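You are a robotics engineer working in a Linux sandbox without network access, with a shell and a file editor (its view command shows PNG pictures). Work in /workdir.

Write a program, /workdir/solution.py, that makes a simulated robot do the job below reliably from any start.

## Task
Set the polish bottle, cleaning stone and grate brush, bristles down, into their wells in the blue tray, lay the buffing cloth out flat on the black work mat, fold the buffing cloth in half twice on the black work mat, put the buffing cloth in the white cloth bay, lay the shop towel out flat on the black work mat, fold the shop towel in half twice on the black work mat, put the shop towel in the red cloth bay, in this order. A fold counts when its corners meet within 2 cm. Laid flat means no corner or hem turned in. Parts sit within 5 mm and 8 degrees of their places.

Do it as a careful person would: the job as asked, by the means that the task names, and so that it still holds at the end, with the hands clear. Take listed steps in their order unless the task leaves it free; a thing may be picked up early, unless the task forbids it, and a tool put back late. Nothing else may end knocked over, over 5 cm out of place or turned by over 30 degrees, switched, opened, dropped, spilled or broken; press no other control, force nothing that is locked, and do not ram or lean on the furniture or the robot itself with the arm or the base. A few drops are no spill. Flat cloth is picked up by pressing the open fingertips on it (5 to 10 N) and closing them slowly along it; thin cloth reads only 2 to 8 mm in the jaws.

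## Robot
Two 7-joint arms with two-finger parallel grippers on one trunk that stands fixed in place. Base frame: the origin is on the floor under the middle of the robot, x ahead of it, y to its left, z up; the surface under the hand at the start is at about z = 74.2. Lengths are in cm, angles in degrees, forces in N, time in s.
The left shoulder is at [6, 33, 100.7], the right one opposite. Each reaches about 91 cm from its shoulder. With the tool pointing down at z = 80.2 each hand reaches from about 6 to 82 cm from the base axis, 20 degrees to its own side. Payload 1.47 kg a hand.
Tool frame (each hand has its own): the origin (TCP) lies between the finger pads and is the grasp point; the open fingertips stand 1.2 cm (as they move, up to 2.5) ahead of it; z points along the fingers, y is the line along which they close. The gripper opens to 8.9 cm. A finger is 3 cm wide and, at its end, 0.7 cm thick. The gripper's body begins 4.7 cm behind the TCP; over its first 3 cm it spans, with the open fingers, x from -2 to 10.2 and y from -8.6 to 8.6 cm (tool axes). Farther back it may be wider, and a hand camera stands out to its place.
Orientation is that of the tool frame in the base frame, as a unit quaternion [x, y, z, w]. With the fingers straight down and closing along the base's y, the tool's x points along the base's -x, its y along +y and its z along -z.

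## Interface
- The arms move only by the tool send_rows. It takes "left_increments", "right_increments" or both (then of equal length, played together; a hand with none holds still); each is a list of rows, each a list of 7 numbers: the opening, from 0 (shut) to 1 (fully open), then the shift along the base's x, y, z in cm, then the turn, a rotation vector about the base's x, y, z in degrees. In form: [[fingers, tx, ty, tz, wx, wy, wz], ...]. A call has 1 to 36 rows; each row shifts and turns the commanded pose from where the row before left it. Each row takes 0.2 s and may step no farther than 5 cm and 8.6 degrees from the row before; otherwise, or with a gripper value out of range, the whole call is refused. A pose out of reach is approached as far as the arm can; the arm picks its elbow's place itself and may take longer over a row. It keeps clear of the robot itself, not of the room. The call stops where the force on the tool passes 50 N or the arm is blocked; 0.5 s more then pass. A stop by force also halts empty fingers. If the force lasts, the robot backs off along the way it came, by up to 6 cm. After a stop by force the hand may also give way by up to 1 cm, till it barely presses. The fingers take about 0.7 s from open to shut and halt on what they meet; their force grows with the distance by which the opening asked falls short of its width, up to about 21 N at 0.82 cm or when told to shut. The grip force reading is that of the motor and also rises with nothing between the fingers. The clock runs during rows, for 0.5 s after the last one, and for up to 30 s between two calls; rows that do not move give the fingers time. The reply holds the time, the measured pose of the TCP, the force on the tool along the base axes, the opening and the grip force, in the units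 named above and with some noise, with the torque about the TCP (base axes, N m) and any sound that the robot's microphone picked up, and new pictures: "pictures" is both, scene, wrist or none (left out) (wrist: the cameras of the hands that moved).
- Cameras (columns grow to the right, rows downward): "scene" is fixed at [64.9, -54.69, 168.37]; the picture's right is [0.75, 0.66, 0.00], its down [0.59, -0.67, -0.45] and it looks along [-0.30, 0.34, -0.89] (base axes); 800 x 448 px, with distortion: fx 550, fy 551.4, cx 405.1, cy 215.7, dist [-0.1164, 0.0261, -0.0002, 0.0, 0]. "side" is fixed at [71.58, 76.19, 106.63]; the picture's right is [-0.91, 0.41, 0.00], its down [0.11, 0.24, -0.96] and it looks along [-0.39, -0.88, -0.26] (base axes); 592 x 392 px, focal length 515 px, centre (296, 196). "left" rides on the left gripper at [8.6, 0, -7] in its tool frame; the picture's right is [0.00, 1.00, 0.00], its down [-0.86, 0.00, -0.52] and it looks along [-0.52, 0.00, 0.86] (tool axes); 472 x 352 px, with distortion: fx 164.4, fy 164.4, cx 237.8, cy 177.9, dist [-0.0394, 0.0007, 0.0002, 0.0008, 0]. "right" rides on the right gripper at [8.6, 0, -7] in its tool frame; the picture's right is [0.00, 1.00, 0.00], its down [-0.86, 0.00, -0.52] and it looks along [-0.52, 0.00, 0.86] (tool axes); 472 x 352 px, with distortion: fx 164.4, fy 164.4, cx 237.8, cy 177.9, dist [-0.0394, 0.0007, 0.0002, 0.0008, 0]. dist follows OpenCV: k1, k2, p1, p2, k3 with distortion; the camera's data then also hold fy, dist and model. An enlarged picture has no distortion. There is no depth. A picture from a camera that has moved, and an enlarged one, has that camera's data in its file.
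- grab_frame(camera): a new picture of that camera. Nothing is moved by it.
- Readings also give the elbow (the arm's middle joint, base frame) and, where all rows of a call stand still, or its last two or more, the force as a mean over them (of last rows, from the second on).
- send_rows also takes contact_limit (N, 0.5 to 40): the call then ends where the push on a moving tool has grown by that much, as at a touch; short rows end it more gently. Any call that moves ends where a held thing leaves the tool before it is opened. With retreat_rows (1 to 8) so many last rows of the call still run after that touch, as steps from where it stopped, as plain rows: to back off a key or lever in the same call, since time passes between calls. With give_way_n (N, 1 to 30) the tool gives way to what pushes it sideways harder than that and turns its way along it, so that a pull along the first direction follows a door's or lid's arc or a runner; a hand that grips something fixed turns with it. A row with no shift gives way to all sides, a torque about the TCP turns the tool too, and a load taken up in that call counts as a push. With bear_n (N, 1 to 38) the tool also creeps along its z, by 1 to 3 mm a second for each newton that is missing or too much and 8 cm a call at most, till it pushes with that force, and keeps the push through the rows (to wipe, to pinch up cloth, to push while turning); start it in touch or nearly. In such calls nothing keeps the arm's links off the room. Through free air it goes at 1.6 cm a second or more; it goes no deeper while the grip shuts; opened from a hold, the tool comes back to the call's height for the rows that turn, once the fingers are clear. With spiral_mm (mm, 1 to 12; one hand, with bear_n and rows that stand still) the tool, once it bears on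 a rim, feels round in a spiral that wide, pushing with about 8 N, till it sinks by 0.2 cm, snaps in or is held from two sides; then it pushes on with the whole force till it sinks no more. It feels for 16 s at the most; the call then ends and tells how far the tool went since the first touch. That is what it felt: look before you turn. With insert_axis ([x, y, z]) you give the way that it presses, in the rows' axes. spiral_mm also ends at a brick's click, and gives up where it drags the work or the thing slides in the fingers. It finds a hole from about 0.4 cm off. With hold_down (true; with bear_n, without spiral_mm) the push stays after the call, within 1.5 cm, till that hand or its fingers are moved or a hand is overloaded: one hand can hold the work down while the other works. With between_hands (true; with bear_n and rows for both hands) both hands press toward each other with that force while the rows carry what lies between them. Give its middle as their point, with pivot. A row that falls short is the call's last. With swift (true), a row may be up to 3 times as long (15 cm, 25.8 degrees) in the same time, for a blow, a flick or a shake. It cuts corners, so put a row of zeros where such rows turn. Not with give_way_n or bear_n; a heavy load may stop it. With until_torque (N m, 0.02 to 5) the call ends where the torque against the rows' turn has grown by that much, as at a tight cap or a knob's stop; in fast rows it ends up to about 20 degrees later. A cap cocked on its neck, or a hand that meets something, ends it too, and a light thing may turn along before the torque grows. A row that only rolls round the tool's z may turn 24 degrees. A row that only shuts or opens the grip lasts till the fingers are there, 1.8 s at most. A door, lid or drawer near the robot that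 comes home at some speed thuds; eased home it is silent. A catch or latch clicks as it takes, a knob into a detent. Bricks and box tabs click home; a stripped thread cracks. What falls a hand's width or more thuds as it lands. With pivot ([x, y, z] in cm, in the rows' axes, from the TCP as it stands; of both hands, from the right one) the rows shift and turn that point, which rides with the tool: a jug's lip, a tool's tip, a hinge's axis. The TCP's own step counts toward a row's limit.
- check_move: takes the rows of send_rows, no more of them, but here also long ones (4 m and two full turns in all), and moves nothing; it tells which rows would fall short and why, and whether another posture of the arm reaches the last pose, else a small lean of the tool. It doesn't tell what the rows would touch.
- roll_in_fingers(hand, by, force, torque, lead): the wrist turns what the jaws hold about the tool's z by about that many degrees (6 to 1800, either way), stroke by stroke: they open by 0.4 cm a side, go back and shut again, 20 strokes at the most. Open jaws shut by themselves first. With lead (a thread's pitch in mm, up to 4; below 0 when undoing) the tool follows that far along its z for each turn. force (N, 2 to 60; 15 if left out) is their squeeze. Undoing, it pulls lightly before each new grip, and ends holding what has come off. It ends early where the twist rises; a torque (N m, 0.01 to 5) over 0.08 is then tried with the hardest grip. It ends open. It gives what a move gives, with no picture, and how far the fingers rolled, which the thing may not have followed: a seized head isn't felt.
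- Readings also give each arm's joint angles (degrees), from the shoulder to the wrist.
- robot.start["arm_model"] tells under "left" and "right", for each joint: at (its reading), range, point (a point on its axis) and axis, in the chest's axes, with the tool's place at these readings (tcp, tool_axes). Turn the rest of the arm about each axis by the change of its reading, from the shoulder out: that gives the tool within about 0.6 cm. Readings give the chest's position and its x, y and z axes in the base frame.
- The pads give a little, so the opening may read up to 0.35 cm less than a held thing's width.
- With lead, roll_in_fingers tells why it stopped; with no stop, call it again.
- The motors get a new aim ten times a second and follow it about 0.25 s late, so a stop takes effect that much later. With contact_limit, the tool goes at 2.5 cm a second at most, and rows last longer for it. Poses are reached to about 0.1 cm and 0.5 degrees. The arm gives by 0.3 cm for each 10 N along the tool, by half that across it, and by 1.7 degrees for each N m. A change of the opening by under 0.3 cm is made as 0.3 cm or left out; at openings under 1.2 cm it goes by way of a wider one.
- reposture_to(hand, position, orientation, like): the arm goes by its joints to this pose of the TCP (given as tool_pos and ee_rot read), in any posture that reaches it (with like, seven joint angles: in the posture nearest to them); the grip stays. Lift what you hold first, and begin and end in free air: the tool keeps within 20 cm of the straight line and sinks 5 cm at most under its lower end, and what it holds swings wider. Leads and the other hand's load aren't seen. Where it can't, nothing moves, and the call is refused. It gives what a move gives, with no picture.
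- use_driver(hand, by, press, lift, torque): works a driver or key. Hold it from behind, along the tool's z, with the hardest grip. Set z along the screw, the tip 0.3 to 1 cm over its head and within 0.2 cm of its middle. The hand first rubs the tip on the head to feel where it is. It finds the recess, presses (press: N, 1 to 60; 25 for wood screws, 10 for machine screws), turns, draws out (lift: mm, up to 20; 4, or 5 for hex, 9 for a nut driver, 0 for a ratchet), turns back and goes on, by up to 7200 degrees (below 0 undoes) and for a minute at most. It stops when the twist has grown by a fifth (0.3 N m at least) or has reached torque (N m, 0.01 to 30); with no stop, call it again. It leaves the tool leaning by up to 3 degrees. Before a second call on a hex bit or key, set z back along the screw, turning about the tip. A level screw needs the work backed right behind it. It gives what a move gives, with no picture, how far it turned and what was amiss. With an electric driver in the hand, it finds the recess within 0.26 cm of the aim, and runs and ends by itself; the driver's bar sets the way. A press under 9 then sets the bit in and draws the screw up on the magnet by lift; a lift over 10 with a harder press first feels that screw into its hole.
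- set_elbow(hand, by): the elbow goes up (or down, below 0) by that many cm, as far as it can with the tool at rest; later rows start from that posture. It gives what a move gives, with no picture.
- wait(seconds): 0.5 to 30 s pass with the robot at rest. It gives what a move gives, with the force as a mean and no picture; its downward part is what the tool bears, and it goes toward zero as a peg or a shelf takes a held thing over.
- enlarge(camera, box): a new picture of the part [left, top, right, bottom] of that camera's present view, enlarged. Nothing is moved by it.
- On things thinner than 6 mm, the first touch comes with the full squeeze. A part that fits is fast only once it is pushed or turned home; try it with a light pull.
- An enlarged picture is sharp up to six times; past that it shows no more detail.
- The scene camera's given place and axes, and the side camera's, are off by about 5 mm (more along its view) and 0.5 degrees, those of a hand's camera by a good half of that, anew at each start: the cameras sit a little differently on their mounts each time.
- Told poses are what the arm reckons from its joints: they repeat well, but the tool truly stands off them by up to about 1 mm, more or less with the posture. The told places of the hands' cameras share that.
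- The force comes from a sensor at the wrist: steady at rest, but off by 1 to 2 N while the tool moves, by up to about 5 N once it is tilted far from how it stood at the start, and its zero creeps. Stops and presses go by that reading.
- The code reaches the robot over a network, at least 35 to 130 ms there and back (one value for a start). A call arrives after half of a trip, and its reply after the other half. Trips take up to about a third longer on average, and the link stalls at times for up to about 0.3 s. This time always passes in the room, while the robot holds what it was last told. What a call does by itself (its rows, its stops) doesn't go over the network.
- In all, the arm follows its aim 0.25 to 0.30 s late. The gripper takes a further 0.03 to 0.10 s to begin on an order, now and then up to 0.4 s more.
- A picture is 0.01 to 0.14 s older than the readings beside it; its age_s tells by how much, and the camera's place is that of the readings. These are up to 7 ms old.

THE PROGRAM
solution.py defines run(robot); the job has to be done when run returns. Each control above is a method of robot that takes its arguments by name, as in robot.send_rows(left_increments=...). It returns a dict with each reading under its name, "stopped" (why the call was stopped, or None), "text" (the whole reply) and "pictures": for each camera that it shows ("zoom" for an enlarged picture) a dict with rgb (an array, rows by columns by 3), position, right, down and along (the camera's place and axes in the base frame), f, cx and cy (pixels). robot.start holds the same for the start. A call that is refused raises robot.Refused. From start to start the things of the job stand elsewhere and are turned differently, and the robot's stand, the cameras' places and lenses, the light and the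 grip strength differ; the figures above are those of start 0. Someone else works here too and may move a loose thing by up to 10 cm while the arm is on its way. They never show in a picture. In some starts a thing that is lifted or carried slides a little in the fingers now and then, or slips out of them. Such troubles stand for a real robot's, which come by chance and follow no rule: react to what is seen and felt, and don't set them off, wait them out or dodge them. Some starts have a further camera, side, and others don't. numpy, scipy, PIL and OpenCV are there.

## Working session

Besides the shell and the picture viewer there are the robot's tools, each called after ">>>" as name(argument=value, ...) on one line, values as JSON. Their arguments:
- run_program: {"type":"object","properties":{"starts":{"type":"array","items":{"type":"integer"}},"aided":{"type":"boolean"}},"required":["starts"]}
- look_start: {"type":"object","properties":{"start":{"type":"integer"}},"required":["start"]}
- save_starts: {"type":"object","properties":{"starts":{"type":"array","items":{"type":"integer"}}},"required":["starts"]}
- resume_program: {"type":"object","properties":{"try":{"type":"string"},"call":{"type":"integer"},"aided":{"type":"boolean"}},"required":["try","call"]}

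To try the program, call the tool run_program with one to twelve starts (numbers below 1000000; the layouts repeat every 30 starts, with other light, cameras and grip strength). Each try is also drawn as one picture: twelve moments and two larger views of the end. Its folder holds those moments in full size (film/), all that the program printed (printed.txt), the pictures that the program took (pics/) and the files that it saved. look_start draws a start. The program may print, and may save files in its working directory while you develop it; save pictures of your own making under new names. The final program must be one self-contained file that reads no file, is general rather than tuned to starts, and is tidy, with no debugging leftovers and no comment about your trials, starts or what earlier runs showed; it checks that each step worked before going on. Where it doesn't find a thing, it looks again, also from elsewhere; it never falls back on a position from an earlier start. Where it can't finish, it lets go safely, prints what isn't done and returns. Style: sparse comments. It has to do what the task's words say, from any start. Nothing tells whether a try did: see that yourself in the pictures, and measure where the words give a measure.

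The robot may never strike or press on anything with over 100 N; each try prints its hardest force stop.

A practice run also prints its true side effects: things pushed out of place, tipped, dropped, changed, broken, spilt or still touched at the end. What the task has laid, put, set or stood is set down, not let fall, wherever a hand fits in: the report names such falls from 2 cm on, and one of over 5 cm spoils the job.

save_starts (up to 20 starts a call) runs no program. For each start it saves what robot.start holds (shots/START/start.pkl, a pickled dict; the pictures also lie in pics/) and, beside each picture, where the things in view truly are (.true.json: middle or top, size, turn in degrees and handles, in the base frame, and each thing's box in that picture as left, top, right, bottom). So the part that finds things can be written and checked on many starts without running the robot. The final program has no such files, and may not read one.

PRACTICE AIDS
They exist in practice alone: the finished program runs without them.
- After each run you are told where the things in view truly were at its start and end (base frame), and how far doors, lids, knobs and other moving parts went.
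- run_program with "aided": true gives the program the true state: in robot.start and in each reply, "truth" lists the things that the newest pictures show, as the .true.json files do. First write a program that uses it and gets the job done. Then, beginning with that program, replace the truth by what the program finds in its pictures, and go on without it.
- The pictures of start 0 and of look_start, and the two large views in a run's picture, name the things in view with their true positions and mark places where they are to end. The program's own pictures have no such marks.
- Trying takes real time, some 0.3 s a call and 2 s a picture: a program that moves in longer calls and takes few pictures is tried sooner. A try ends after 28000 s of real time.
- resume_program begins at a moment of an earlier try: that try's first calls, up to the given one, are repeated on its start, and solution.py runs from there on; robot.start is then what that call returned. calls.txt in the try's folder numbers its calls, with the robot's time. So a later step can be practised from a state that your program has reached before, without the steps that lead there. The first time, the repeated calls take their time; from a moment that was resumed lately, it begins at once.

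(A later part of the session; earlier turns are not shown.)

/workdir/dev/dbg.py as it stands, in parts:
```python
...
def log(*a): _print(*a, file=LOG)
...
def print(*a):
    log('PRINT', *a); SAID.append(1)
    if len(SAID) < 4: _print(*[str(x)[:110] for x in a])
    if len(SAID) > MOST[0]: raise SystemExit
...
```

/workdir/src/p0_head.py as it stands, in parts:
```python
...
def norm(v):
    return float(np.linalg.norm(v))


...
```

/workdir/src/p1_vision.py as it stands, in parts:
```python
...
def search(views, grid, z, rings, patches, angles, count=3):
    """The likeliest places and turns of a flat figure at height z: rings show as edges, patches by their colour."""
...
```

View /workdir/view/m.png

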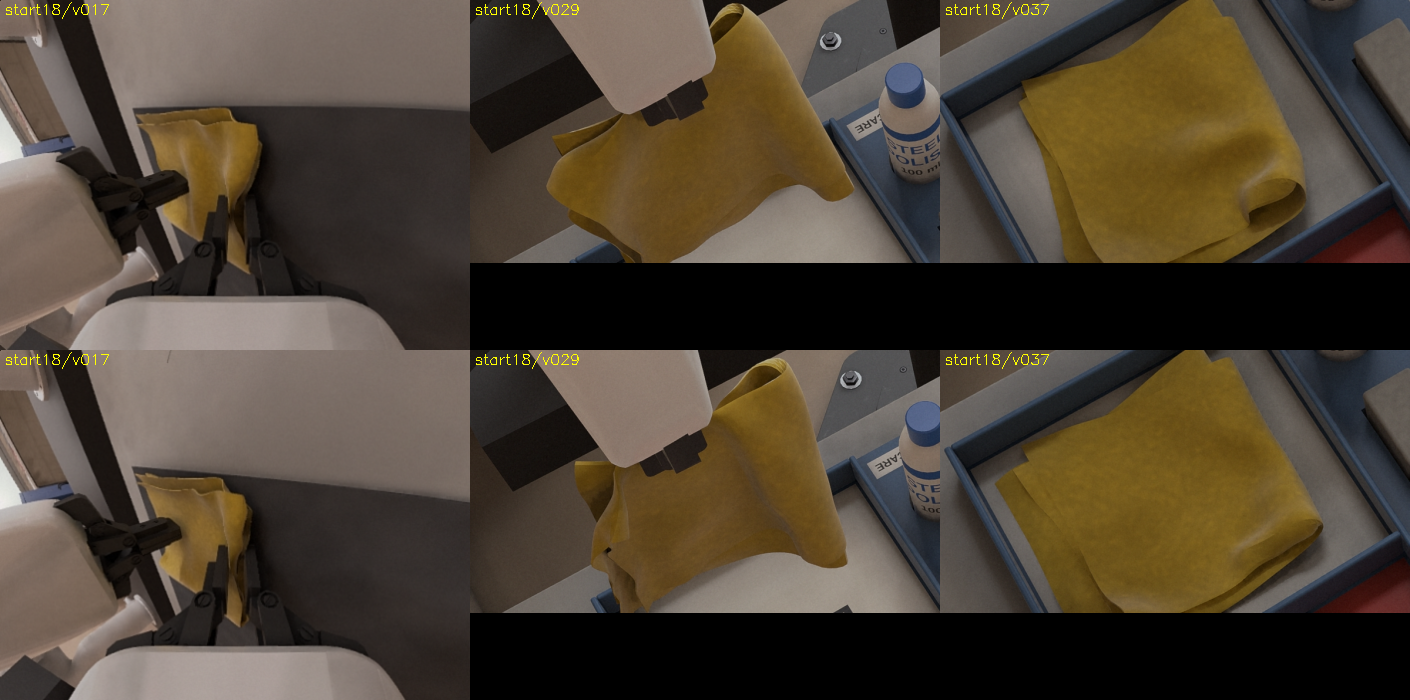

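```bash
cd /workdir; grep -E "RESULT|PRINT|^(spread|iron|fetch|first_fold|second_fold|withdraw)| -> inspect|true \[\[" runs/111_start3/log.txt | cut -c1-200 | awk '/true/{l=$0; next} {if(l&&/inspect/){print l; l=""}; if(/^(spread|iron|fetch)/) print substr($0,1,8), substr($0,length($0)-4); else print}' | head -70
```

```text
RESULT variant {'n': 'B', 'way': ((1.2, 4.5, 0), (1.2, 2.4, 0), (0.5, 1.7, 0.4), (0.1, 1.2, 0.7)), 'aside': 0, 'at': 3.6, 'scale': 0.85, 'mirror': 'yellow'}
      true [[36.5,46.2,74.1],[38.3,19.6,74.1],[56.9,19.1,74.1],[56.5,45.3,74.1]] d [26.7 18.6 26.2 20.  33.9 31.5] open 0.62 top 76.9
 -> inspect [area 434 corners [[39.1, 18.4], [56.5, 19.3], [56.2, 45.4], [37.0, 46.3]] sides [17.45 26.05 19.25 27.98] gaps [1.84 0.33 0.26 0.31]]
fetch ([ 31]])
      true [[33.7,46.6,74.1],[34.1,19.3,74.1],[56.9,19.1,74.1],[56.3,45.4,74.1]] d [27.3 22.8 26.3 22.6 36.  34.3] open 0.77 top 76.0
 -> inspect [area 543 corners [[34.7, 19.9], [56.7, 19.4], [56.0, 45.3], [34.1, 46.5]] sides [21.93 25.99 21.94 26.64] gaps [0.15 0.4  0.13 0.18]]
fetch ([ 18]])
      true [[34.7,46.0,74.1],[33.5,18.9,74.1],[56.4,16.5,74.1],[58.4,43.1,74.1]] d [27.1 23.  26.7 23.9 36.6 34.7] open 0.8 top 75.6
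 -> inspect [area 562 corners [[34.1, 19.3], [56.0, 16.7], [58.1, 43.1], [35.2, 45.8]] sides [22.03 26.45 23.04 26.51] gaps [0.21 0.33 0.25 0.13]]
spread ( ]] 1)
      true [[41.9,15.0,74.3],[41.4,-12.3,74.3],[68.1,-13.7,74.3],[68.1,13.8,74.3]] d [27.3 26.7 27.5 26.2 38.9 37.3] open 0.94 top 75.5
 -> inspect [area 687 corners [[41.6, -12.0], [67.9, -13.9], [68.3, 13.7], [42.2, 14.9]] sides [26.33 27.54 26.06 26.93] gaps [0.02 0.26 0.51 0.16]]
spread ( ] -1)
      true [[41.2,14.0,74.3],[41.3,-13.8,74.5],[65.9,-13.8,74.3],[66.1,13.1,74.3]] d [27.8 24.6 26.9 24.9 37.2 36.6] open 0.94 top 75.7
 -> inspect [area 684 corners [[41.6, -14.0], [66.8, -14.3], [67.6, 12.9], [41.5, 13.7]] sides [25.2  27.17 26.11 27.69] gaps [0.15 0.34 1.08 0.28]]
spread ( ]] 1)
      true [[43.0,14.3,74.3],[44.9,-13.3,74.3],[68.7,-12.6,74.3],[67.7,14.8,74.3]] d [27.7 23.8 27.4 24.7 37.2 36.2] open 0.91 top 75.7
 -> inspect [area 678 corners [[44.0, -13.6], [69.4, -13.1], [67.9, 14.6], [43.1, 14.1]] sides [25.38 27.66 24.79 27.64] gaps [0.15 0.34 0.35 0.13]]
iron ([a 13]])
      true [[40.5,14.0,74.3],[43.9,-13.4,74.3],[69.1,-12.7,74.3],[68.0,14.5,74.3]] d [27.6 25.2 27.2 27.5 39.1 36.9] open 0.97 top 75.4
 -> inspect [area 714 corners [[42.4, -13.5], [69.1, -12.8], [68.3, 14.3], [41.0, 14.1]] sides [26.71 27.18 27.32 27.69] gaps [0.25 0.46 0.55 0.33]]
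iron ([a 33]])
      true [[39.6,13.9,74.3],[42.4,-13.4,74.3],[67.4,-13.7,74.3],[67.0,13.8,74.3]] d [27.4 25.  27.5 27.4 39.2 36.7] open 0.99 top 75.2
 -> inspect [area 726 corners [[40.8, -13.7], [67.4, -13.7], [67.5, 13.5], [40.2, 14.0]] sides [26.58 27.19 27.28 27.71] gaps [0.43 0.44 0.67 0.28]]
spread ( ]] 1)
      true [[41.9,14.7,74.3],[43.0,-12.7,74.3],[68.1,-13.5,74.3],[68.0,14.3,74.4]] d [27.4 25.1 27.8 26.1 38.5 36.8] open 0.96 top 75.6
 -> inspect [area 703 corners [[41.9, -12.9], [67.9, -13.8], [68.4, 13.9], [42.5, 14.7]] sides [25.99 27.7  25.84 27.61] gaps [0.49 0.33 0.62 0.23]]
iron ([a 23]])
      true [[40.9,14.9,74.3],[42.3,-12.0,74.3],[67.3,-14.1,74.3],[68.4,13.8,74.3]] d [26.9 25.1 27.9 27.5 39.2 36.7] open 1.0 top 75.0
 -> inspect [area 733 corners [[40.7, -12.7], [67.3, -14.3], [68.7, 13.3], [41.4, 15.0]] sides [26.63 27.59 27.42 27.7 ] gaps [0.46 0.52 0.53 0.31]]
iron ([a 31]])
      true [[40.1,15.0,74.3],[41.3,-12.0,74.3],[66.3,-14.5,74.3],[67.8,13.3,74.3]] d [27.  25.1 27.8 27.8 39.5 36.6] open 1.0 top 75.0
 -> inspect [area 734 corners [[39.7, -12.7], [66.2, -14.5], [67.9, 13.0], [40.6, 15.0]] sides [26.54 27.53 27.38 27.71] gaps [0.45 0.46 0.33 0.16]]
spread ( ] -1)
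      true [[41.3,13.9,74.3],[41.8,-13.6,74.3],[66.3,-13.9,74.3],[65.9,13.2,74.3]] d [27.5 24.5 27.1 24.6 37.4 36. ] open 0.96 top 75.6
 -> inspect [area 695 corners [[41.3, -14.0], [66.7, -14.3], [67.7, 13.0], [41.6, 13.7]] sides [25.35 27.27 26.01 27.66] gaps [0.01 0.33 0.9  0.26]]
spread ( ]] 1)
      true [[42.2,14.1,74.3],[44.1,-13.1,74.2],[68.6,-12.4,74.3],[67.6,14.6,74.3]] d [27.3 24.5 27.  25.4 37.4 36.3] open 0.92 top 75.6
 -> inspect [area 684 corners [[43.5, -13.7], [69.0, -13.2], [68.2, 14.3], [42.7, 14.1]] sides [25.55 27.48 25.5  27.76] gaps [0.22 0.26 0.42 0.32]]
iron ([a 32]])
      true [[40.8,14.0,74.3],[43.9,-12.7,74.3],[68.9,-12.7,74.3],[68.4,14.3,74.3]] d [26.9 25.  27.  27.6 38.8 36.5] open 0.97 top 75.5
 -> inspect [area 721 corners [[42.4, -13.5], [69.0, -13.2], [68.4, 13.9], [41.3, 13.9]] sides [26.62 27.14 27.17 27.51] gaps [0.46 0.67 0.3  0.16]]
iron ([a 16]])
      true [[40.0,14.1,74.3],[42.5,-12.8,74.3],[67.5,-13.7,74.3],[67.6,13.6,74.3]] d [27.  25.  27.3 27.6 39.1 36.4] open 1.0 top 75.0
 -> inspect [area 739 corners [[40.9, -13.6], [67.6, -14.2], [68.0, 13.3], [40.4, 14.2]] sides [26.63 27.5  27.54 27.79] gaps [0.49 0.69 0.65 0.26]]
spread ( ] -1)
      true [[41.2,13.7,74.3],[41.6,-13.0,74.3],[66.0,-15.2,74.3],[67.0,12.2,74.3]] d [26.7 24.5 27.4 25.8 38.1 35.8] open 0.96 top 75.8
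 -> inspect [area 703 corners [[39.7, -13.6], [66.1, -15.8], [67.2, 11.9], [41.7, 13.7]] sides [26.5  27.7  25.54 27.34] gaps [0.57 0.81 0.68 0.34]]
spread ( ]] 1)
      true [[42.2,14.7,74.3],[43.7,-11.9,74.2],[68.1,-13.1,74.3],[68.0,14.5,74.3]] d [26.6 24.4 27.6 25.8 38.  35.9] open 0.96 top 75.7
 -> inspect [area 702 corners [[42.7, -12.5], [68.0, -13.7], [68.5, 14.1], [42.7, 14.8]] sides [25.38 27.77 25.82 27.23] gaps [0.21 0.45 0.61 0.29]]
iron ([a 29]])
      true [[40.8,15.1,74.3],[42.6,-11.7,74.3],[67.4,-13.5,74.3],[68.2,14.1,74.3]] d [26.9 24.9 27.6 27.4 39.1 36.3] open 1.0 top 75.3
 -> inspect [area 735 corners [[40.9, -12.7], [67.4, -14.0], [68.5, 13.6], [41.2, 15.0]] sides [26.6  27.59 27.38 27.71] gaps [0.73 0.63 0.51 0.34]]
iron ([a 34]])
      true [[40.0,15.3,74.3],[41.4,-11.7,74.3],[66.0,-14.2,74.3],[67.7,13.3,74.3]] d [27.  24.7 27.6 27.8 39.3 36.3] open 1.0 top 74.9
 -> inspect [area 740 corners [[39.6, -12.8], [66.1, -14.6], [67.9, 13.0], [40.4, 15.2]] sides [26.52 27.65 27.57 27.96] gaps [0.63 0.59 0.54 0.19]]
spread ( ] -1)
      true [[41.0,14.0,74.3],[41.8,-12.9,74.3],[66.6,-14.6,74.3],[66.7,12.8,74.3]] d [26.9 24.9 27.4 25.7 38.4 35.8] open 0.96 top 75.5
 -> inspect [area 697 corners [[40.2, -13.8], [66.6, -14.9], [67.1, 12.3], [41.5, 13.8]] sides [26.37 27.19 25.68 27.6 ] gaps [0.68 0.58 0.53 0.32]]
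spread ( ]] 1)
      true [[44.0,15.9,74.3],[43.8,-11.3,74.2],[67.9,-13.2,74.3],[68.2,14.2,74.3]] d [27.2 24.2 27.4 24.3 37.7 35.3] open 0.92 top 75.7
 -> inspect [area 689 corners [[42.5, -11.8], [68.0, -13.8], [69.6, 13.9], [44.2, 15.6]] sides [25.58 27.75 25.51 27.49] gaps [0.44 0.47 0.48 0.2 ]]
iron ([a 2 ]])
      true [[41.8,15.6,74.3],[42.6,-11.4,74.3],[67.4,-13.2,74.3],[68.6,13.8,74.3]] d [27.  24.9 27.  26.9 38.5 36.2] open 0.96 top 75.6
 -> inspect [area 704 corners [[41.1, -11.9], [67.5, -13.5], [68.6, 13.7], [42.3, 15.8]] sides [26.46 27.21 26.44 27.75] gaps [0.6  0.6  0.42 0.37]]
iron ([a 37]])
      true [[40.7,15.7,74.3],[41.0,-11.6,74.3],[65.8,-14.0,74.3],[68.4,12.9,74.3]] d [27.3 24.9 27.  27.8 38.9 36.8] open 0.98 top 75.6
 -> inspect [area 720 corners [[39.6, -12.0], [65.7, -14.4], [68.5, 12.8], [41.1, 15.8]] sides [26.24 27.37 27.63 27.76] gaps [0.53 0.6  0.41 0.23]]
spread ( ] -1)
```

```bash
cd /workdir; sed -n 255,285p src/p6_cloth.py; cat src/p5_sheets.py
```

```text
    def first_fold(self, sheet):
        """Far corners onto near corners."""
        self.flat = sheet
        self.crimp(sheet)
        self.pinch(self.aim(sheet, self.far_grips))
        self.check_pinch(HANDS)
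        self.move({h: [dict(by=vec(-sheet.outs[1] * 1.5, 3))] for h in HANDS}, step=2)
        half = self.tighten(1.5)
        out = sheet.outs[3]
        goal = sheet.corners[[NEAR_LEFT, NEAR_RIGHT]].mean(0) - out * .3
        self.last_seen = goal - out * CLOTH / 4
        self.carry_hem(half, [(vec(goal - out * s, z), bearing(-out) + 1.4, lean) for s, z, lean in FLIP], step=2)
        self.smooth_off(out, {h: (3.5, .15) for h in HANDS})

    def true_up(self, sheet):
        """Draws the upper layer back, with two fingertips near the crease, if it stands well out over the lower one."""
        corners = {'right': NEAR_RIGHT, 'left': NEAR_LEFT}
        misses = {h: sheet.corners[k] - self.lower_corner(sheet, k) for h, k in corners.items()}
        if max(map(norm, misses.values())) < 1.9:
            return False
        spots = {h: sheet.corners[k] - vec(9.5, 3.5) @ sheet.ways_out(k) for h, k in corners.items()}
        self.fly({h: (vec(spot, 84), 90 + 180 * SIDE[h]) for h, spot in spots.items()}, 86)
        self.press_drag({h: ([(spot, 1), (spot, .3)], 90 + 180 * SIDE[h]) for h, spot in spots.items()},
                        {h: -.8 * miss + (0, .2) for h, miss in misses.items()}, 2)
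        return True

    def second_fold(self, sheet, bite):
        """Right end onto left end. The hands lean apart, to have room so close together."""
        start, goal = (self.lower_corner(sheet, k) for k in (NEAR_RIGHT, NEAR_LEFT))
        out, far = sheet.outs[0], leftward(sheet.outs[0])
        bites, leans = {'left': BITE, 'right': bite}, {'left': -14, 'right': 12}


# ---------------------------------------------------------------- cloths as seen

CLOTH = 27.8
NEAR_RIGHT, FAR_RIGHT, FAR_LEFT, NEAR_LEFT = range(4)
BITE = 3.4


class Cloth:
    """How each fabric handles.

    bite: the breadth of edge that buckles up cleanly when two layers are pinched
    drift: how far it wanders to the left as it is laid out
    face: whether the packet goes into its bay as it lay (1) or turned over (-1)
    fan: how far the packet's top has to be stroked toward the hems once it is there
    """

    def __init__(self, name, tint, bay, bite, drift, face, fan):
        self.name, self.tint, self.bay, self.bite, self.drift, self.face, self.fan = name, tint, bay, bite, drift, face, fan


CLOTHS = (Cloth('buffing cloth', 'yellow', WHITE_BAY, BITE, 1, -1, -2), Cloth('shop towel', 'green', RED_BAY, 2.6, 0, 1, 0))


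def leftward(v):
    return vec(-v[1], v[0])


class Sheet:
    """A cloth's outline from above. Side k runs counter-clockwise from corner k to the next."""

    def __init__(self, rim, views, is_whole):
        self.rim, self.views, self.is_whole = rim, views, is_whole
        self.area = cv2.contourArea(np.float32(rim))
        box = cv2.boxPoints(cv2.minAreaRect(np.float32(rim)))
        self.centre = vec(box.mean(0))
        tips = sorted(box, key=lambda p: (bearing(p - self.centre) + 180) % 360)
        for k in list(range(4)) * 3:
            tips[k] = rim[(rim @ leftward(tips[k - 1] - tips[(k + 1) % 4])).argmax()]
        self.tips = np.roll(tips, -np.argmin(np.sum(tips, 1)), 0)
        self.outs = np.array([-leftward(unit(self.tips[(k + 1) % 4] - self.tips[k])) for k in range(4)])
        self.corners = np.array([self.full_corner(k) for k in range(4)])
        self.sides = np.linalg.norm(np.roll(self.corners, -1, 0) - self.corners, axis=1)
        self.gaps = np.array([np.linalg.norm(rim - corner, axis=1).min() for corner in self.corners])

    def full_corner(self, k):
        """Where the corner would be if none of it were turned in."""
        near, outs = self.rim[np.linalg.norm(self.rim - self.tips[k], axis=1) < 5], self.outs[[k - 1, k]]
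        return np.linalg.lstsq(outs, (near @ outs.T).max(0), rcond=.05)[0]

    def edge(self, place, out):
        """The outermost point of the cloth in front of a finger at this place."""
        ahead = self.rim[np.abs((self.rim - place) @ leftward(out)) < 1.2]
        return place + out * ((ahead - place) @ out).max() if len(ahead) else place

    def ways_out(self, k):
        """The outward directions at corner k: across the near or far hem, and across the right or left one."""
        return self.outs[[(3, 0), (1, 0), (1, 2), (3, 2)][k], ]

    def measures(self, depth, width, play):
        """Whether it is a rectangle so deep, away from the robot, and so wide."""
        return np.abs(self.sides - (depth, width, depth, width)).max() < play and self.gaps.max() < play + .3

    def is_flat(self):
        return self.measures(CLOTH + .5, CLOTH + .5, 1.25) and self.gaps.max() < 1.05 and self.area > 712


def find_sheet(cloth, views, grid, z):
    shown, weights = np.zeros(grid.shape), np.zeros(grid.shape)
    for view in views:
        rgb, seen = view.plan(grid, z)
        weight = seen / (((grid.xy - view.place[:2]) ** 2).sum(-1) + (view.place[2] - z) ** 2) ** 3
        shown, weights = shown + weight * colour(cloth.tint, rgb), weights + weight
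    mask = cv2.morphologyEx(np.uint8(shown > .6 * weights), cv2.MORPH_CLOSE, np.ones((5, 5)))
    contours = cv2.findContours(mask, cv2.RETR_EXTERNAL, cv2.CHAIN_APPROX_NONE)[0]
    rim = max(contours, key=cv2.contourArea, default=None)
    if rim is None or cv2.contourArea(rim) * grid.cell ** 2 < 20:
        return None
    columns, rows = rim[:, 0].T
    is_whole = cv2.erode(np.uint8(weights > 0), np.ones((5, 5)))[rows, columns].all()
    return Sheet(grid.xy[rows, columns], views, is_whole)


def raised_corners(cloth, view, corner, ways):
    """Where the bright lines of up to two upturned edges, which run along ways[0], end; the clearer one comes first."""
    steps = Grid((-7, -6), (3.5, 3.5), .04)
    rgb = view.sample(view.project(np.dstack([corner + steps.xy @ ways, np.full(steps.shape, MAT + 1.3)]))[0])
    glow = cv2.GaussianBlur(np.log(rgb[..., 1]), (0, 0), sigmaX=.7, sigmaY=2)
    ridge = (glow - np.maximum(np.roll(glow, 4, 1), np.roll(glow, -4, 1))) * (np.roll(colour(cloth.tint, rgb), 5, 1) > .2)
    merit = np.clip(ridge, 0, .09) - .027
    ends = []
    for _ in range(2):
        total = merit.copy()
        for row in range(1, len(total)):
            last = total[row - 1]
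            total[row] += np.maximum(last, np.maximum(np.roll(last, 1), np.roll(last, -1)) - .012)
        row, column = np.unravel_index(total.argmax(), total.shape)
        if total.max() < 1:
            break
        ends.append(corner + steps.xy[row, column] @ ways)
        for row in range(row, -1, -1):
            column += total[row, max(column - 1, 0):column + 2].argmax() - (column > 0)
            merit[row, max(column - 5, 0):column + 6] = -.027
    return ends


def widest_gap(points):
    return np.linalg.norm(points[:, None] - points, axis=-1).max()


def room_within(points, pose, size):
    """How far these points keep inside a rectangle."""
    return (size / 2 - np.abs((points - pose.place[:2]) @ pose.axes[:2, :2])).min()
```

```bash
cd /workdir; for r in 099 104 111; do for d in runs/${r}_start*; do echo -n "$d: "; grep -E "^(spread|iron|fetch|first_fold|second_fold|put_away|withdraw|true_up|pack)|PRINT" $d/log.txt | awk '/^spread/{printf ($0 ~ /-1\)$/ ? "N" : "S"); next} /^iron/{printf "i";next} /^fetch/{printf "f";next} /^first/{printf "1";next} /^second/{printf "2";next} /^put/{printf "P";next} /^withdraw/{printf "w";next} /^true_up/{next} /^pack/{printf " | ";next} /PRINT/{printf "!"}'; echo; done; done
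```

```text
runs/099_start0:  | Si12P | fSi12P
runs/099_start10:  | Si12P | ffSi12!w2!w2!w2!w2!w2!w!
runs/099_start12:  | Si12P | fffSiiS12!w2!w2!w2!w2!w2P
runs/099_start16:  | Si12P | fffSi12!w2!w2!w2P
runs/099_start17:  | Si12P!wP | fSiiSiiSiiSSSSSSSSSSSSSS!
runs/099_start18: ! | Si12P | fffSi12!w2P
runs/099_start19:  | Si12!w2P | fSi12P
runs/099_start25:  | ffSi12P | fffSSSiiiiiS12P
runs/099_start26:  | Si12P | fSi12!w2!w2!w2!w2P
runs/099_start3: !!!!! | ffSi12P | ffffSi12!w2!w2!
runs/099_start6: ! | Si12P | fSi12!w2P
runs/099_start9: ! | Si12P | fffSiiSi12P
runs/104_start0:  | Si12P | fSi12!w2P
runs/104_start12:  | Si12P | fffSi12P
runs/104_start14:  | Si12P | ffSiSi12P
runs/104_start17:  | Si12P | fSi12P
runs/104_start18:  | Si12P | fffSiSSSSSSSSSSSSSSS!wSS!wSS!w!
runs/104_start2: ! | fSSii12P | fffSi12P
runs/104_start25:  | ffSi12P | fffSSSSiiSi12P!wP
runs/104_start3:  | ffSi12P | ffffSiiSi12P
runs/104_start4:  | Si12P | fSiiSi12P
runs/104_start6: !!!!!!!!
runs/104_start8:  | Si12P | fSSi12P
runs/104_start9:  | Si12P | fffSSSi12P
runs/111_start0: !!!!! | Si12P | fSNSi12!w2!w2!
runs/111_start1:  | Si12P | fSi12!w2P
runs/111_start13: !! | Si12P | fSSi12P
runs/111_start14:  | Si12P | ffSSi12P!wP!wP
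runs/111_start17:  | Si12P | fSi12P
runs/111_start18:  | Si12P | fffSiSii12P
runs/111_start2: ! | fSi12P | fffSNSiiNSiNSNSi12!w2P
runs/111_start25:  | ffSi12P | fffSSi12P
runs/111_start3:  | ffSNSiiSiiNSiiNSiiNSiiNSiN!
runs/111_start4:  | Si12P!wP | fSiiSii12P
runs/111_start6:  | Si12P | fSiSi12!w2!w2P
runs/111_start9:  | Si12P | fffSiSi12P
```

```bash
cd /workdir; grep -E "RESULT|PRINT|^(spread|iron|fetch|first_fold|second_fold|withdraw|pack)" runs/111_start0/log.txt | cut -c1-170 | grep -v "seen area" | tail -36; echo; grep -E "RESULT|PRINT" runs/111_start2/log.txt | cut -c1-200 | grep -A12 "green flat"
```

```text
RESULT   behind 0.0 336
RESULT yellow fold2 #275 c0 [28.6,4.7,74.3] rel [[0.6,-1.1,1.4],[-0.2,0.1,0.5],[0.4,-0.1,0.3]] max 1.9 xy 1.4
RESULT   corners gap 1.9 shift [1.0,1.4] err c0 [0.1,-0.1] c1 [0.0,-0.0] c2 [-0.7,-0.1]
RESULT yellow square #285 c0 [28.6,4.7,74.3] rel [[-0.1,-0.6,1.5],[-0.5,0.5,0.5],[0.4,-0.1,0.2]] max 1.6 xy 1.2
RESULT   corners gap 1.5 shift [0.0,0.6] err c0 [0.1,-0.1] c1 [0.0,-0.1] c2 [-0.2,-0.2]
RESULT   hook closed op 0.19 0.0 gf 18.9
RESULT yellow scooped #307 c0 [28.6,4.7,74.3] rel [[-0.1,-0.9,1.4],[-0.5,0.5,0.4],[0.4,-0.1,0.1]] max 1.8 xy 1.5
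RESULT yellow over #313 c0 [38.1,-38.8,88.7] rel [[4.7,-0.8,1.0],[9.4,-10.0,-11.1],[-4.7,-9.2,-10.8]] max 17.7 xy 14.1
RESULT yellow bay #317 c0 [25.1,-36.3,74.5] rel [[-0.9,-3.0,0.0],[10.4,-9.3,0.1],[-0.8,-10.8,0.0]] max 14.0 xy 14.0
RESULT packed False
pack (shop towel)
fetch ([area 438 corners [[45.8, 15.6], [66.8, 12.1], [72.1, 38.2], [54.0, 41.2]] sides [21.29 26.63 18.3  26.89] gaps [0.55 0.21 0.32 0.21]])
spread ([area 692 corners [[30.7, 12.1], [57.8, 4.8], [65.4, 30.0], [41.3, 37.2]] sides [28.08 26.36 25.13 27.27] gaps [0.25 0.34 0.14 0.17]] 1)
spread ([area 722 corners [[30.1, -22.5], [57.2, -22.7], [55.9, 4.8], [28.6, 4.8]] sides [27.03 27.46 27.34 27.35] gaps [0.38 0.72 0.49 0.18]] -1)
spread ([area 660 corners [[29.3, -22.9], [55.7, -22.2], [53.9, 4.1], [29.0, 4.8]] sides [26.44 26.37 25.   27.66] gaps [0.03 0.82 1.25 0.17]] 1)
iron ([area 719 corners [[29.7, -22.2], [56.4, -22.5], [55.4, 4.8], [29.0, 5.7]] sides [26.63 27.31 26.33 27.95] gaps [0.15 0.99 0.44 0.3 ]])
RESULT green flat #391 open 1.0 top 75.0 [[27.8,6.0,74.3],[27.7,-22.0,74.3],[55.1,-22.2,74.3],[55.5,5.0,74.3]]
first_fold ([area 761 corners [[27.8, -22.2], [55.7, -22.6], [55.8, 4.8], [27.8, 5.7]] sides [27.93 27.34 28.05 27.91] gaps [0.25 0.76 0.45 0.19]])
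RESULT green fold1 #414 [0.4,0.0,1.5] [0.5,0.1,1.6] max 1.7
second_fold ([area 389 corners [[27.0, -22.2], [41.1, -22.8], [41.3, 5.4], [27.0, 5.7]] sides [14.11 28.21 14.25 27.86] gaps [0.21 0.44 0.42 0.4 ]] 2.60)
RESULT   hook right op 0.26 2.37 gf 18.3
RESULT   hook left op 0.26 0.32 gf 18.2
RESULT   behind 168.1999969482422 336
PRINT shop towel: a layer has stayed on the mat
withdraw ()
RESULT green fold1 #445 [-0.7,-0.4,0.9] [-0.3,-1.1,1.3] max 1.7
second_fold ([area 376 corners [[27.1, -23.3], [40.5, -21.9], [40.8, 5.5], [26.6, 5.5]] sides [13.39 27.4  14.16 28.86] gaps [0.59 1.12 0.86 0.98]] 3.20)
RESULT   hook right op 0.99 1.79 gf 17.3
PRINT shop towel: the two layers are not both in the fingers
withdraw ()
RESULT green fold1 #460 [-0.4,-1.3,0.9] [-0.3,-1.1,1.3] max 1.7
second_fold ([area 384 corners [[26.9, -23.1], [40.5, -22.8], [40.7, 5.4], [26.7, 5.5]] sides [13.58 28.22 14.06 28.58] gaps [0.53 0.97 0.76 0.98]] 3.40)
RESULT   hook right op 0.29 1.79 gf 18.7
RESULT   hook left op 0.26 0.19 gf 18.3
RESULT   behind 172.5 336
PRINT shop towel: a layer has stayed on the mat

RESULT green flat #456 open 0.98 top 75.7 [[32.5,20.7,74.3],[34.6,-7.0,74.3],[60.0,-7.4,74.3],[60.5,20.2,74.3]]
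RESULT   seen area 746 sides [27.2 28.  28.3 28. ] gaps [0.2 0.7 0.3 0.2] corners [[33.1,-7.4],[60.3,-8.0],[60.8,20.1],[32.5,20.6]]
RESULT green fold1 #481 [-2.6,0.1,1.6] [0.0,-0.1,1.4] max 3.1
RESULT   seen area 388 sides [14.5 28.8 14.1 27.9] gaps [0.2 0.3 0.4 0.5] corners [[31.9,-7.4],[46.3,-8.3],[46.2,20.5],[32.1,20.5]]
RESULT   hook right op 0.2 2.45 gf 27.4
RESULT   hook left op 0.2 0.27 gf 28.0
RESULT   behind 96.80000305175781 336
PRINT shop towel: a layer has stayed on the mat
RESULT green fold1 #509 [-4.3,0.6,1.1] [0.2,-0.1,1.3] max 4.5
RESULT   seen area 378 sides [13.4 28.6 14.3 28. ] gaps [0.7 0.4 0.5 0.5] corners [[32.2,-7.2],[45.5,-8.3],[46.6,20.2],[32.2,20.7]]
RESULT   hook right op 0.32 1.84 gf 18.7
RESULT   hook left op 0.32 0.27 gf 18.5
RESULT   behind 0.0 336
```

```bash
cd /workdir; cat > dev/sq.py <<'E'
import sys,re,ast
import numpy as np
for d in sys.argv[2:]:
    L=open(f'/workdir/runs/{d}/log.txt').read().split('\n'); on=False; out=[]; last=None; mat=None; n=0
    for l in L:
        if l.startswith('STATE') and mat is None: mat=np.array(ast.literal_eval(l.split(' ',2)[2])['mat'][0][:2]); print(d,'mat',mat.round(1))
        if l.startswith('pack ('): on=sys.argv[1] in l; act='-'
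        if not on: continue
        if l.startswith('first_fold'): on=False
        m=re.match(r'(spread|iron|fetch)',l)
        if m: act=m.group(1)[0]+('N' if l.endswith('-1)') else '')
        if l.strip().startswith('true [['): last=l
        if l.startswith(' -> inspect') and act not in '-f':
            c=np.array(ast.literal_eval(last.split()[1])); s=np.array(ast.literal_eval(re.search(r'corners (\[\[.*\]\])',l).group(1)))
            off=[(c[np.linalg.norm(c[:,:2]-p,axis=1).argmin(),:2]-p).round(1).tolist() for p in s]
            n+=1
            if n<7: print('  ',act,'ctr',(s.mean(0)-mat).round(1),'ang %.1f'%np.degrees(np.arctan2(s[0,0]-s[3,0],s[3,1]-s[0,1])),'area',re.search(r'area (\d+)',l).group(1),re.sub(r'\s+',' ',l[l.index('sides'):]),'true-seen',str(off).replace(' ',''),last[last.index('top'):])
E
python3 dev/sq.py towel 104_start18 104_start25 104_start9 104_start4 111_start4 111_start6 111_start9 111_start13 111_start14 111_start18 111_start25 111_start1 111_start17
```

```text
104_start18 mat [50.6 -1.2]Traceback (most recent call last):
  File "/workdir/dev/sq.py", line 14, in <module>
    c=np.array(ast.literal_eval(last.split()[1])); s=np.array(ast.literal_eval(re.search(r'corners (\[\[.*\]\])',l).group(1)))
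                                                              ~~~~~~~~~~~~~~~~^^^^^^^^^^^^^^^^^^^^^^^^^^^^^^^^^^^^^^^^^^^^^^^
    node_or_string = parse(node_or_string.lstrip(" \t"), mode='eval')
    return compile(source, filename, mode, flags,
                   _feature_version=feature_version, optimize=optimize)
  File "<unknown>", line 1
    [[37.0, -13.3], [62.7, -13.4], [62.3, 14.6], [36.9, 14.3]] sides [25.67 28.07 25.43 27.6 ] gaps [0.21 0.48 0.52 0.22]]
                                                                                                                         ^
SyntaxError: unmatched ']'
```

```bash
cd /workdir; sed -i "s/corners (\\\\\[\\\\\[\.\*\\\\\]\\\\\])/corners (\\\\[\\\\[.*?\\\\]\\\\])/" dev/sq.py; grep -n "corners (" dev/sq.py | cut -c1-150; python3 dev/sq.py towel 104_start18 104_start25 104_start9 104_start4 111_start4 111_start6 111_start9 111_start13 111_start14 111_start18 111_start25 111_start1 111_start17
```

```text
14:            c=np.array(ast.literal_eval(last.split()[1])); s=np.array(ast.literal_eval(re.search(r'corners (\[\[.*?\]\])',l).group(1)))
104_start18 mat [50.6 -1.2]
   s ctr [-0.9  1.7] ang 0.2 area 682 sides [25.67 28.07 25.43 27.6 ] gaps [0.21 0.48 0.52 0.22]] true-seen [[0.3,0.3],[-2.4,1.4],[-2.9,0.1],[0.0,-0.1]] top 75.9
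   i ctr [-2.   1.7] ang 0.6 area 679 sides [25.98 27.31 25.8 28.32] gaps [0.24 0.38 0.49 0.28]] true-seen [[0.4,0.3],[-3.0,0.8],[-2.9,0.4],[0.2,-0.1]] top 75.5
   s ctr [0.5 2.7] ang -0.6 area 669 sides [25.97 27.85 23.85 28.14] gaps [0.15 0.58 0.61 0.28]] true-seen [[0.2,0.2],[-3.2,0.9],[-3.2,0.0],[0.2,0.0]] top 75.9
   s ctr [2.5 4.5] ang -6.2 area 621 sides [25.58 27.52 21.53 27.58] gaps [0.2 0.64 0.41 0.26]] true-seen [[0.2,0.1],[-3.5,1.0],[-2.4,0.4],[-0.1,-0.1]] top 76.4
   s ctr [1.9 4.2] ang -5.5 area 624 sides [24.22 27.58 22.23 28.09] gaps [0.14 0.97 0.67 0.25]] true-seen [[0.3,0.2],[-4.0,1.2],[-3.1,0.2],[-0.1,0.0]] top 76.8
   s ctr [1.4 3.1] ang -0.4 area 535 sides [20.06 28.15 20.21 27.74] gaps [0.21 0.81 0.75 0.34]] true-seen [[0.2,0.2],[-2.8,0.5],[-2.4,-0.3],[0.0,0.0]] top 76.4
104_start25 mat [55.5 -1.2]
   s ctr [1.2 0.5] ang 9.0 area 653 sides [23.25 27.21 27.8 27.62] gaps [0.23 1.11 0.67 0.37]] true-seen [[0.4,0.3],[-2.4,1.1],[-0.9,0.3],[0.2,-0.1]] top 76.7
   s ctr [1.5 1.8] ang 8.7 area 642 sides [26.15 27.64 27.55 24.34] gaps [0.49 0.67 0.42 0.26]] true-seen [[1.8,-0.1],[-0.6,1.1],[-0.1,0.3],[0.2,-0.1]] top 76.7
   s ctr [-0.2  2.2] ang 7.6 area 666 sides [23.69 27.53 27.09 27.18] gaps [0.99 0.48 0.31 0.36]] true-seen [[1.5,0.1],[-0.9,0.6],[0.0,0.4],[0.3,-0.1]] top 76.9
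   s ctr [0.9 1.8] ang 6.6 area 649 sides [25.29 27.5 27.06 26.02] gaps [0.98 0.26 0.41 0.33]] true-seen [[1.4,0.1],[-0.8,0.4],[-0.3,0.2],[0.1,-0.1]] top 76.8
   i ctr [0.4 1.8] ang 6.9 area 684 sides [26.8 27.42 28.39 27.26] gaps [0.74 0.93 0.24 0.31]] true-seen [[1.2,0.2],[-0.5,0.8],[-0.1,0.0],[0.2,-0.1]] top 76.5
   i ctr [-0.7  1.8] ang 6.8 area 728 sides [27.15 27.81 28.49 27.92] gaps [0.58 0.6 0.32 0.31]] true-seen [[1.1,0.3],[-0.4,0.4],[-0.3,0.2],[0.1,0.0]] top 76.2
104_start9 mat [45.5  3.9]
   s ctr [2.7 1. ] ang 6.9 area 627 sides [23.55 26.75 26.57 25.78] gaps [1.9 0.39 0.65 0.48]] true-seen [[2.8,0.0],[-1.7,0.8],[-0.2,0.3],[0.4,-0.1]] top 77.4
   s ctr [3.8 1.4] ang 8.9 area 666 sides [25.21 27.27 26.31 26.98] gaps [1.33 0.46 0.39 0.42]] true-seen [[1.8,0.2],[-0.4,0.4],[0.0,0.4],[0.3,-0.1]] top 77.9
   s ctr [1.5 2.6] ang -0.4 area 742 sides [28.4 27.45 26.82 27.98] gaps [0.15 0.16 0.37 0.27]] true-seen [[0.3,0.2],[-0.6,0.6],[0.1,0.1],[0.1,-0.1]] top 75.6
   i ctr [0.9 2.5] ang -0.2 area 770 sides [28.67 27.41 28.15 28.15] gaps [0.15 0.23 0.35 0.18]] true-seen [[0.3,0.3],[-0.3,0.3],[-0.2,0.2],[0.0,0.1]] top 74.8
104_start4 mat [ 50.6 -11.2]
   s ctr [-1.4  1.6] ang -0.6 area 710 sides [28.31 26.32 26.84 26.54] gaps [0.21 0.72 0.44 0.21]] true-seen [[0.3,0.3],[-0.9,2.0],[0.2,0.2],[0.1,0.0]] top 75.6
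   i ctr [-2.3  1.6] ang -0.6 area 746 sides [28.4 26.52 28.17 27.16] gaps [0.17 0.18 0.34 0.21]] true-seen [[0.3,0.3],[-0.4,1.6],[-0.3,0.2],[0.1,0.1]] top 75.6
   i ctr [-3.2  1.8] ang 0.6 area 756 sides [28.89 26.6 28.17 27.65] gaps [0.2 0.15 0.32 0.15]] true-seen [[0.3,0.4],[-0.6,0.9],[-0.1,0.2],[0.1,0.1]] top 75.8
   s ctr [-1.3  2.2] ang 0.4 area 734 sides [29.14 26.68 26.81 28.14] gaps [0.24 0.8 0.37 0.25]] true-seen [[0.4,0.3],[-1.0,0.8],[0.1,-0.1],[0.2,0.1]] top 75.9
   i ctr [-1.9  2.2] ang 1.0 area 760 sides [28.62 27.08 28.06 28.26] gaps [0.2 0.79 0.32 0.23]] true-seen [[0.3,0.3],[-0.1,0.8],[-0.1,0.0],[0.2,0.1]] top 75.5
111_start4 mat [ 50.6 -11.3]
   s ctr [-1.1  1.7] ang 1.1 area 677 sides [27.65 26.47 26.66 25.64] gaps [0.15 0.36 0.4 0.22]] true-seen [[0.3,0.3],[-1.0,0.6],[-0.2,0.1],[0.0,-0.1]] top 76.6
   i ctr [-1.9  1.7] ang 1.5 area 717 sides [28.09 26.6 28.12 26.11] gaps [0.15 0.44 0.4 0.22]] true-seen [[0.4,0.2],[-0.3,0.2],[-0.1,0.0],[0.1,0.0]] top 76.3
   i ctr [-2.8  2. ] ang 2.8 area 730 sides [28.17 26.53 28.19 26.59] gaps [0.15 0.29 0.38 0.23]] true-seen [[0.3,0.3],[-0.4,-0.3],[-0.4,0.0],[0.0,0.0]] top 75.9
   s ctr [-1.1  2.2] ang 1.0 area 731 sides [28.61 26.83 26.81 28.07] gaps [0.08 0.56 0.44 0.2 ]] true-seen [[0.2,0.2],[-0.9,0.6],[-0.2,-0.1],[0.0,0.0]] top 76.2
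   i ctr [-1.8  2.2] ang 1.6 area 755 sides [28.58 27.04 28.19 28.23] gaps [0.16 0.65 0.55 0.29]] true-seen [[0.4,0.3],[-0.7,0.4],[0.0,-0.6],[0.2,0.0]] top 75.5
   i ctr [-2.4  2.3] ang 2.0 area 762 sides [28.43 27.44 28.24 28.27] gaps [0.22 0.27 0.44 0.19]] true-seen [[0.3,0.3],[-0.8,0.1],[0.0,-0.4],[0.1,0.0]] top 75.2
111_start6 mat [ 40.6 -11.1]
   s ctr [1.5 1.9] ang 0.2 area 728 sides [26.89 28.06 26.66 27.9 ] gaps [0.15 0.19 0.39 0.22]] true-seen [[0.2,0.2],[0.1,0.3],[0.2,0.1],[0.1,-0.2]] top 75.5
   i ctr [1.  1.9] ang 0.6 area 767 sides [28.3 27.76 28.13 28.07] gaps [0.15 0.38 0.26 0.15]] true-seen [[0.2,0.2],[0.0,0.2],[0.0,0.1],[0.1,0.1]] top 74.8
   s ctr [1.6 2.3] ang 0.4 area 737 sides [27.21 28.06 27. 27.93] gaps [0.15 0.27 0.32 0.24]] true-seen [[0.1,0.2],[0.0,0.4],[0.2,0.2],[0.2,-0.1]] top 75.6
   i ctr [1.1 2.4] ang 0.0 area 773 sides [28.41 27.86 28.31 28.23] gaps [0.21 0.27 0.47 0.24]] true-seen [[0.3,0.2],[0.0,0.2],[-0.2,0.1],[0.2,0.0]] top 74.8
111_start9 mat [45.5  3.9]
   s ctr [1.7 1.6] ang -0.2 area 733 sides [28.49 27.24 27.01 26.99] gaps [1.33 1. 0.5 0.16]] true-seen [[1.6,0.1],[-0.7,1.0],[-0.2,0.1],[0.1,0.0]] top 75.7
   i ctr [0.9 1.7] ang 2.1 area 764 sides [27.96 27.67 28.22 27.79] gaps [0.21 0.63 0.43 0.24]] true-seen [[0.5,0.0],[-0.1,0.5],[-0.2,0.3],[0.1,-0.1]] top 75.3
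   s ctr [1.5 2.4] ang 0.6 area 734 sides [27.02 27.91 27.11 27.77] gaps [0.15 0.24 0.37 0.35]] true-seen [[0.3,0.2],[-0.4,0.4],[0.0,0.2],[0.1,-0.1]] top 75.5
   i ctr [1.  2.6] ang 0.0 area 771 sides [28.67 27.55 28.32 27.99] gaps [0.23 0.64 0.37 0.17]] true-seen [[0.4,0.2],[-0.4,0.3],[-0.2,0.2],[0.1,0.2]] top 74.9
111_start13 mat [ 50.7 -11.2]
   s ctr [-1.5  1.7] ang -0.6 area 728 sides [27.16 28.1 27.15 27.44] gaps [0.15 0.15 0.49 0.2 ]] true-seen [[0.1,0.2],[0.0,0.5],[-0.4,0.3],[0.0,-0.1]] top 75.5
   s ctr [-1.5  2.5] ang -0.2 area 737 sides [27.19 28.38 27.14 27.73] gaps [0.2 0.24 0.43 0.33]] true-seen [[0.2,0.3],[-0.2,0.6],[-0.4,0.3],[0.0,-0.1]] top 75.5
   i ctr [-2.1  2.6] ang 0.0 area 776 sides [28.35 28.06 28.68 28.22] gaps [0.21 0.34 0.5 0.23]] true-seen [[0.2,0.3],[-0.1,0.4],[-0.8,0.3],[0.0,-0.1]] top 74.8
111_start14 mat [50.7 -6.3]
   s ctr [-0.4  1.7] ang -1.0 area 745 sides [28.53 27.72 26.91 27.46] gaps [0.17 0.49 0.4 0.2 ]] true-seen [[0.2,0.4],[-0.5,0.5],[-0.5,0.4],[0.0,0.1]] top 75.4
   s ctr [-0.9  2.5] ang -1.0 area 735 sides [27.27 28.23 27.19 27.6 ] gaps [0.21 0.41 0.52 0.33]] true-seen [[0.4,0.4],[-0.1,0.7],[-0.4,0.3],[0.1,0.0]] top 75.5
   i ctr [-1.5  2.6] ang -0.4 area 774 sides [28.33 27.85 28.68 27.94] gaps [0.15 0.49 0.64 0.17]] true-seen [[0.1,0.4],[-0.3,0.3],[-0.8,0.2],[0.0,0.3]] top 74.8
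111_start18 mat [50.7 -1.2]
   s ctr [-0.4  1.9] ang -1.7 area 732 sides [28.27 27.09 26.81 27.57] gaps [0.3 0.9 0.4 0.21]] true-seen [[0.3,0.4],[-1.1,1.7],[-0.5,0.1],[0.0,0.0]] top 75.7
   i ctr [-1.5  1.8] ang -1.0 area 761 sides [28.37 27.01 27.91 28.2 ] gaps [0.27 0.91 0.22 0.27]] true-seen [[0.3,0.3],[-0.2,1.4],[0.1,0.1],[0.1,-0.1]] top 75.5
   s ctr [-0.1  2.3] ang 5.3 area 700 sides [25.96 27.06 27.22 28.11] gaps [0.44 0.91 0.35 0.42]] true-seen [[0.6,0.0],[-0.7,1.1],[0.0,0.0],[0.2,-0.1]] top 76.2
   i ctr [-0.7  2.2] ang 4.7 area 736 sides [26.44 27.57 28.55 28.18] gaps [0.24 0.74 0.4 0.28]] true-seen [[0.3,0.2],[-0.7,0.9],[-0.4,0.2],[0.2,0.0]] top 75.9
   i ctr [-1.3  2.3] ang 2.8 area 756 sides [27.31 27.69 28.79 28.28] gaps [0.14 0.62 0.56 0.25]] true-seen [[0.2,0.2],[-0.3,0.6],[-0.5,0.2],[0.2,0.1]] top 75.5
111_start25 mat [55.5 -1.2]
   s ctr [-0.6  1.4] ang 0.4 area 748 sides [28.71 27.63 26.58 27.98] gaps [0.17 1.03 0.47 0.22]] true-seen [[0.4,0.4],[-0.6,0.9],[0.0,0.1],[0.1,0.0]] top 75.6
   s ctr [-0.9  2.5] ang -0.4 area 747 sides [28.48 27.59 26.82 28.12] gaps [0.17 1. 0.36 0.25]] true-seen [[0.4,0.4],[-1.1,0.5],[0.2,0.2],[0.0,-0.2]] top 75.4
   i ctr [-1.4  2.5] ang 0.0 area 774 sides [28.8 27.72 28.23 28.27] gaps [0.16 0.82 0.23 0.16]] true-seen [[0.4,0.4],[-0.6,0.6],[-0.2,0.2],[0.1,0.0]] top 74.8
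111_start1 mat [40.7 -1.2]
   s ctr [1.4 1.9] ang -1.0 area 732 sides [27.31 28.06 27.05 27.93] gaps [0.21 0.22 0.46 0.24]] true-seen [[0.3,0.3],[0.0,0.5],[-0.2,0.3],[0.1,-0.1]] top 75.4
   i ctr [1.1 2. ] ang -0.4 area 770 sides [28.35 27.74 28.71 28.1 ] gaps [0.22 0.21 0.46 0.24]] true-seen [[0.3,0.2],[-0.1,0.2],[-0.5,0.1],[0.2,0.1]] top 74.7
111_start17 mat [ 50.5 -11.1]
   s ctr [-1.8  1.9] ang -1.3 area 727 sides [28.12 27.59 26.83 27.5 ] gaps [0.15 0.69 0.32 0.23]] true-seen [[0.2,0.2],[-0.4,0.9],[0.1,0.2],[0.2,-0.1]] top 75.8
   i ctr [-2.6  1.9] ang -1.6 area 765 sides [28.67 27.43 28.05 27.96] gaps [0.16 0.32 0.3 0.19]] true-seen [[0.3,0.2],[-0.4,0.3],[0.0,0.2],[0.1,-0.1]] top 75.0
```

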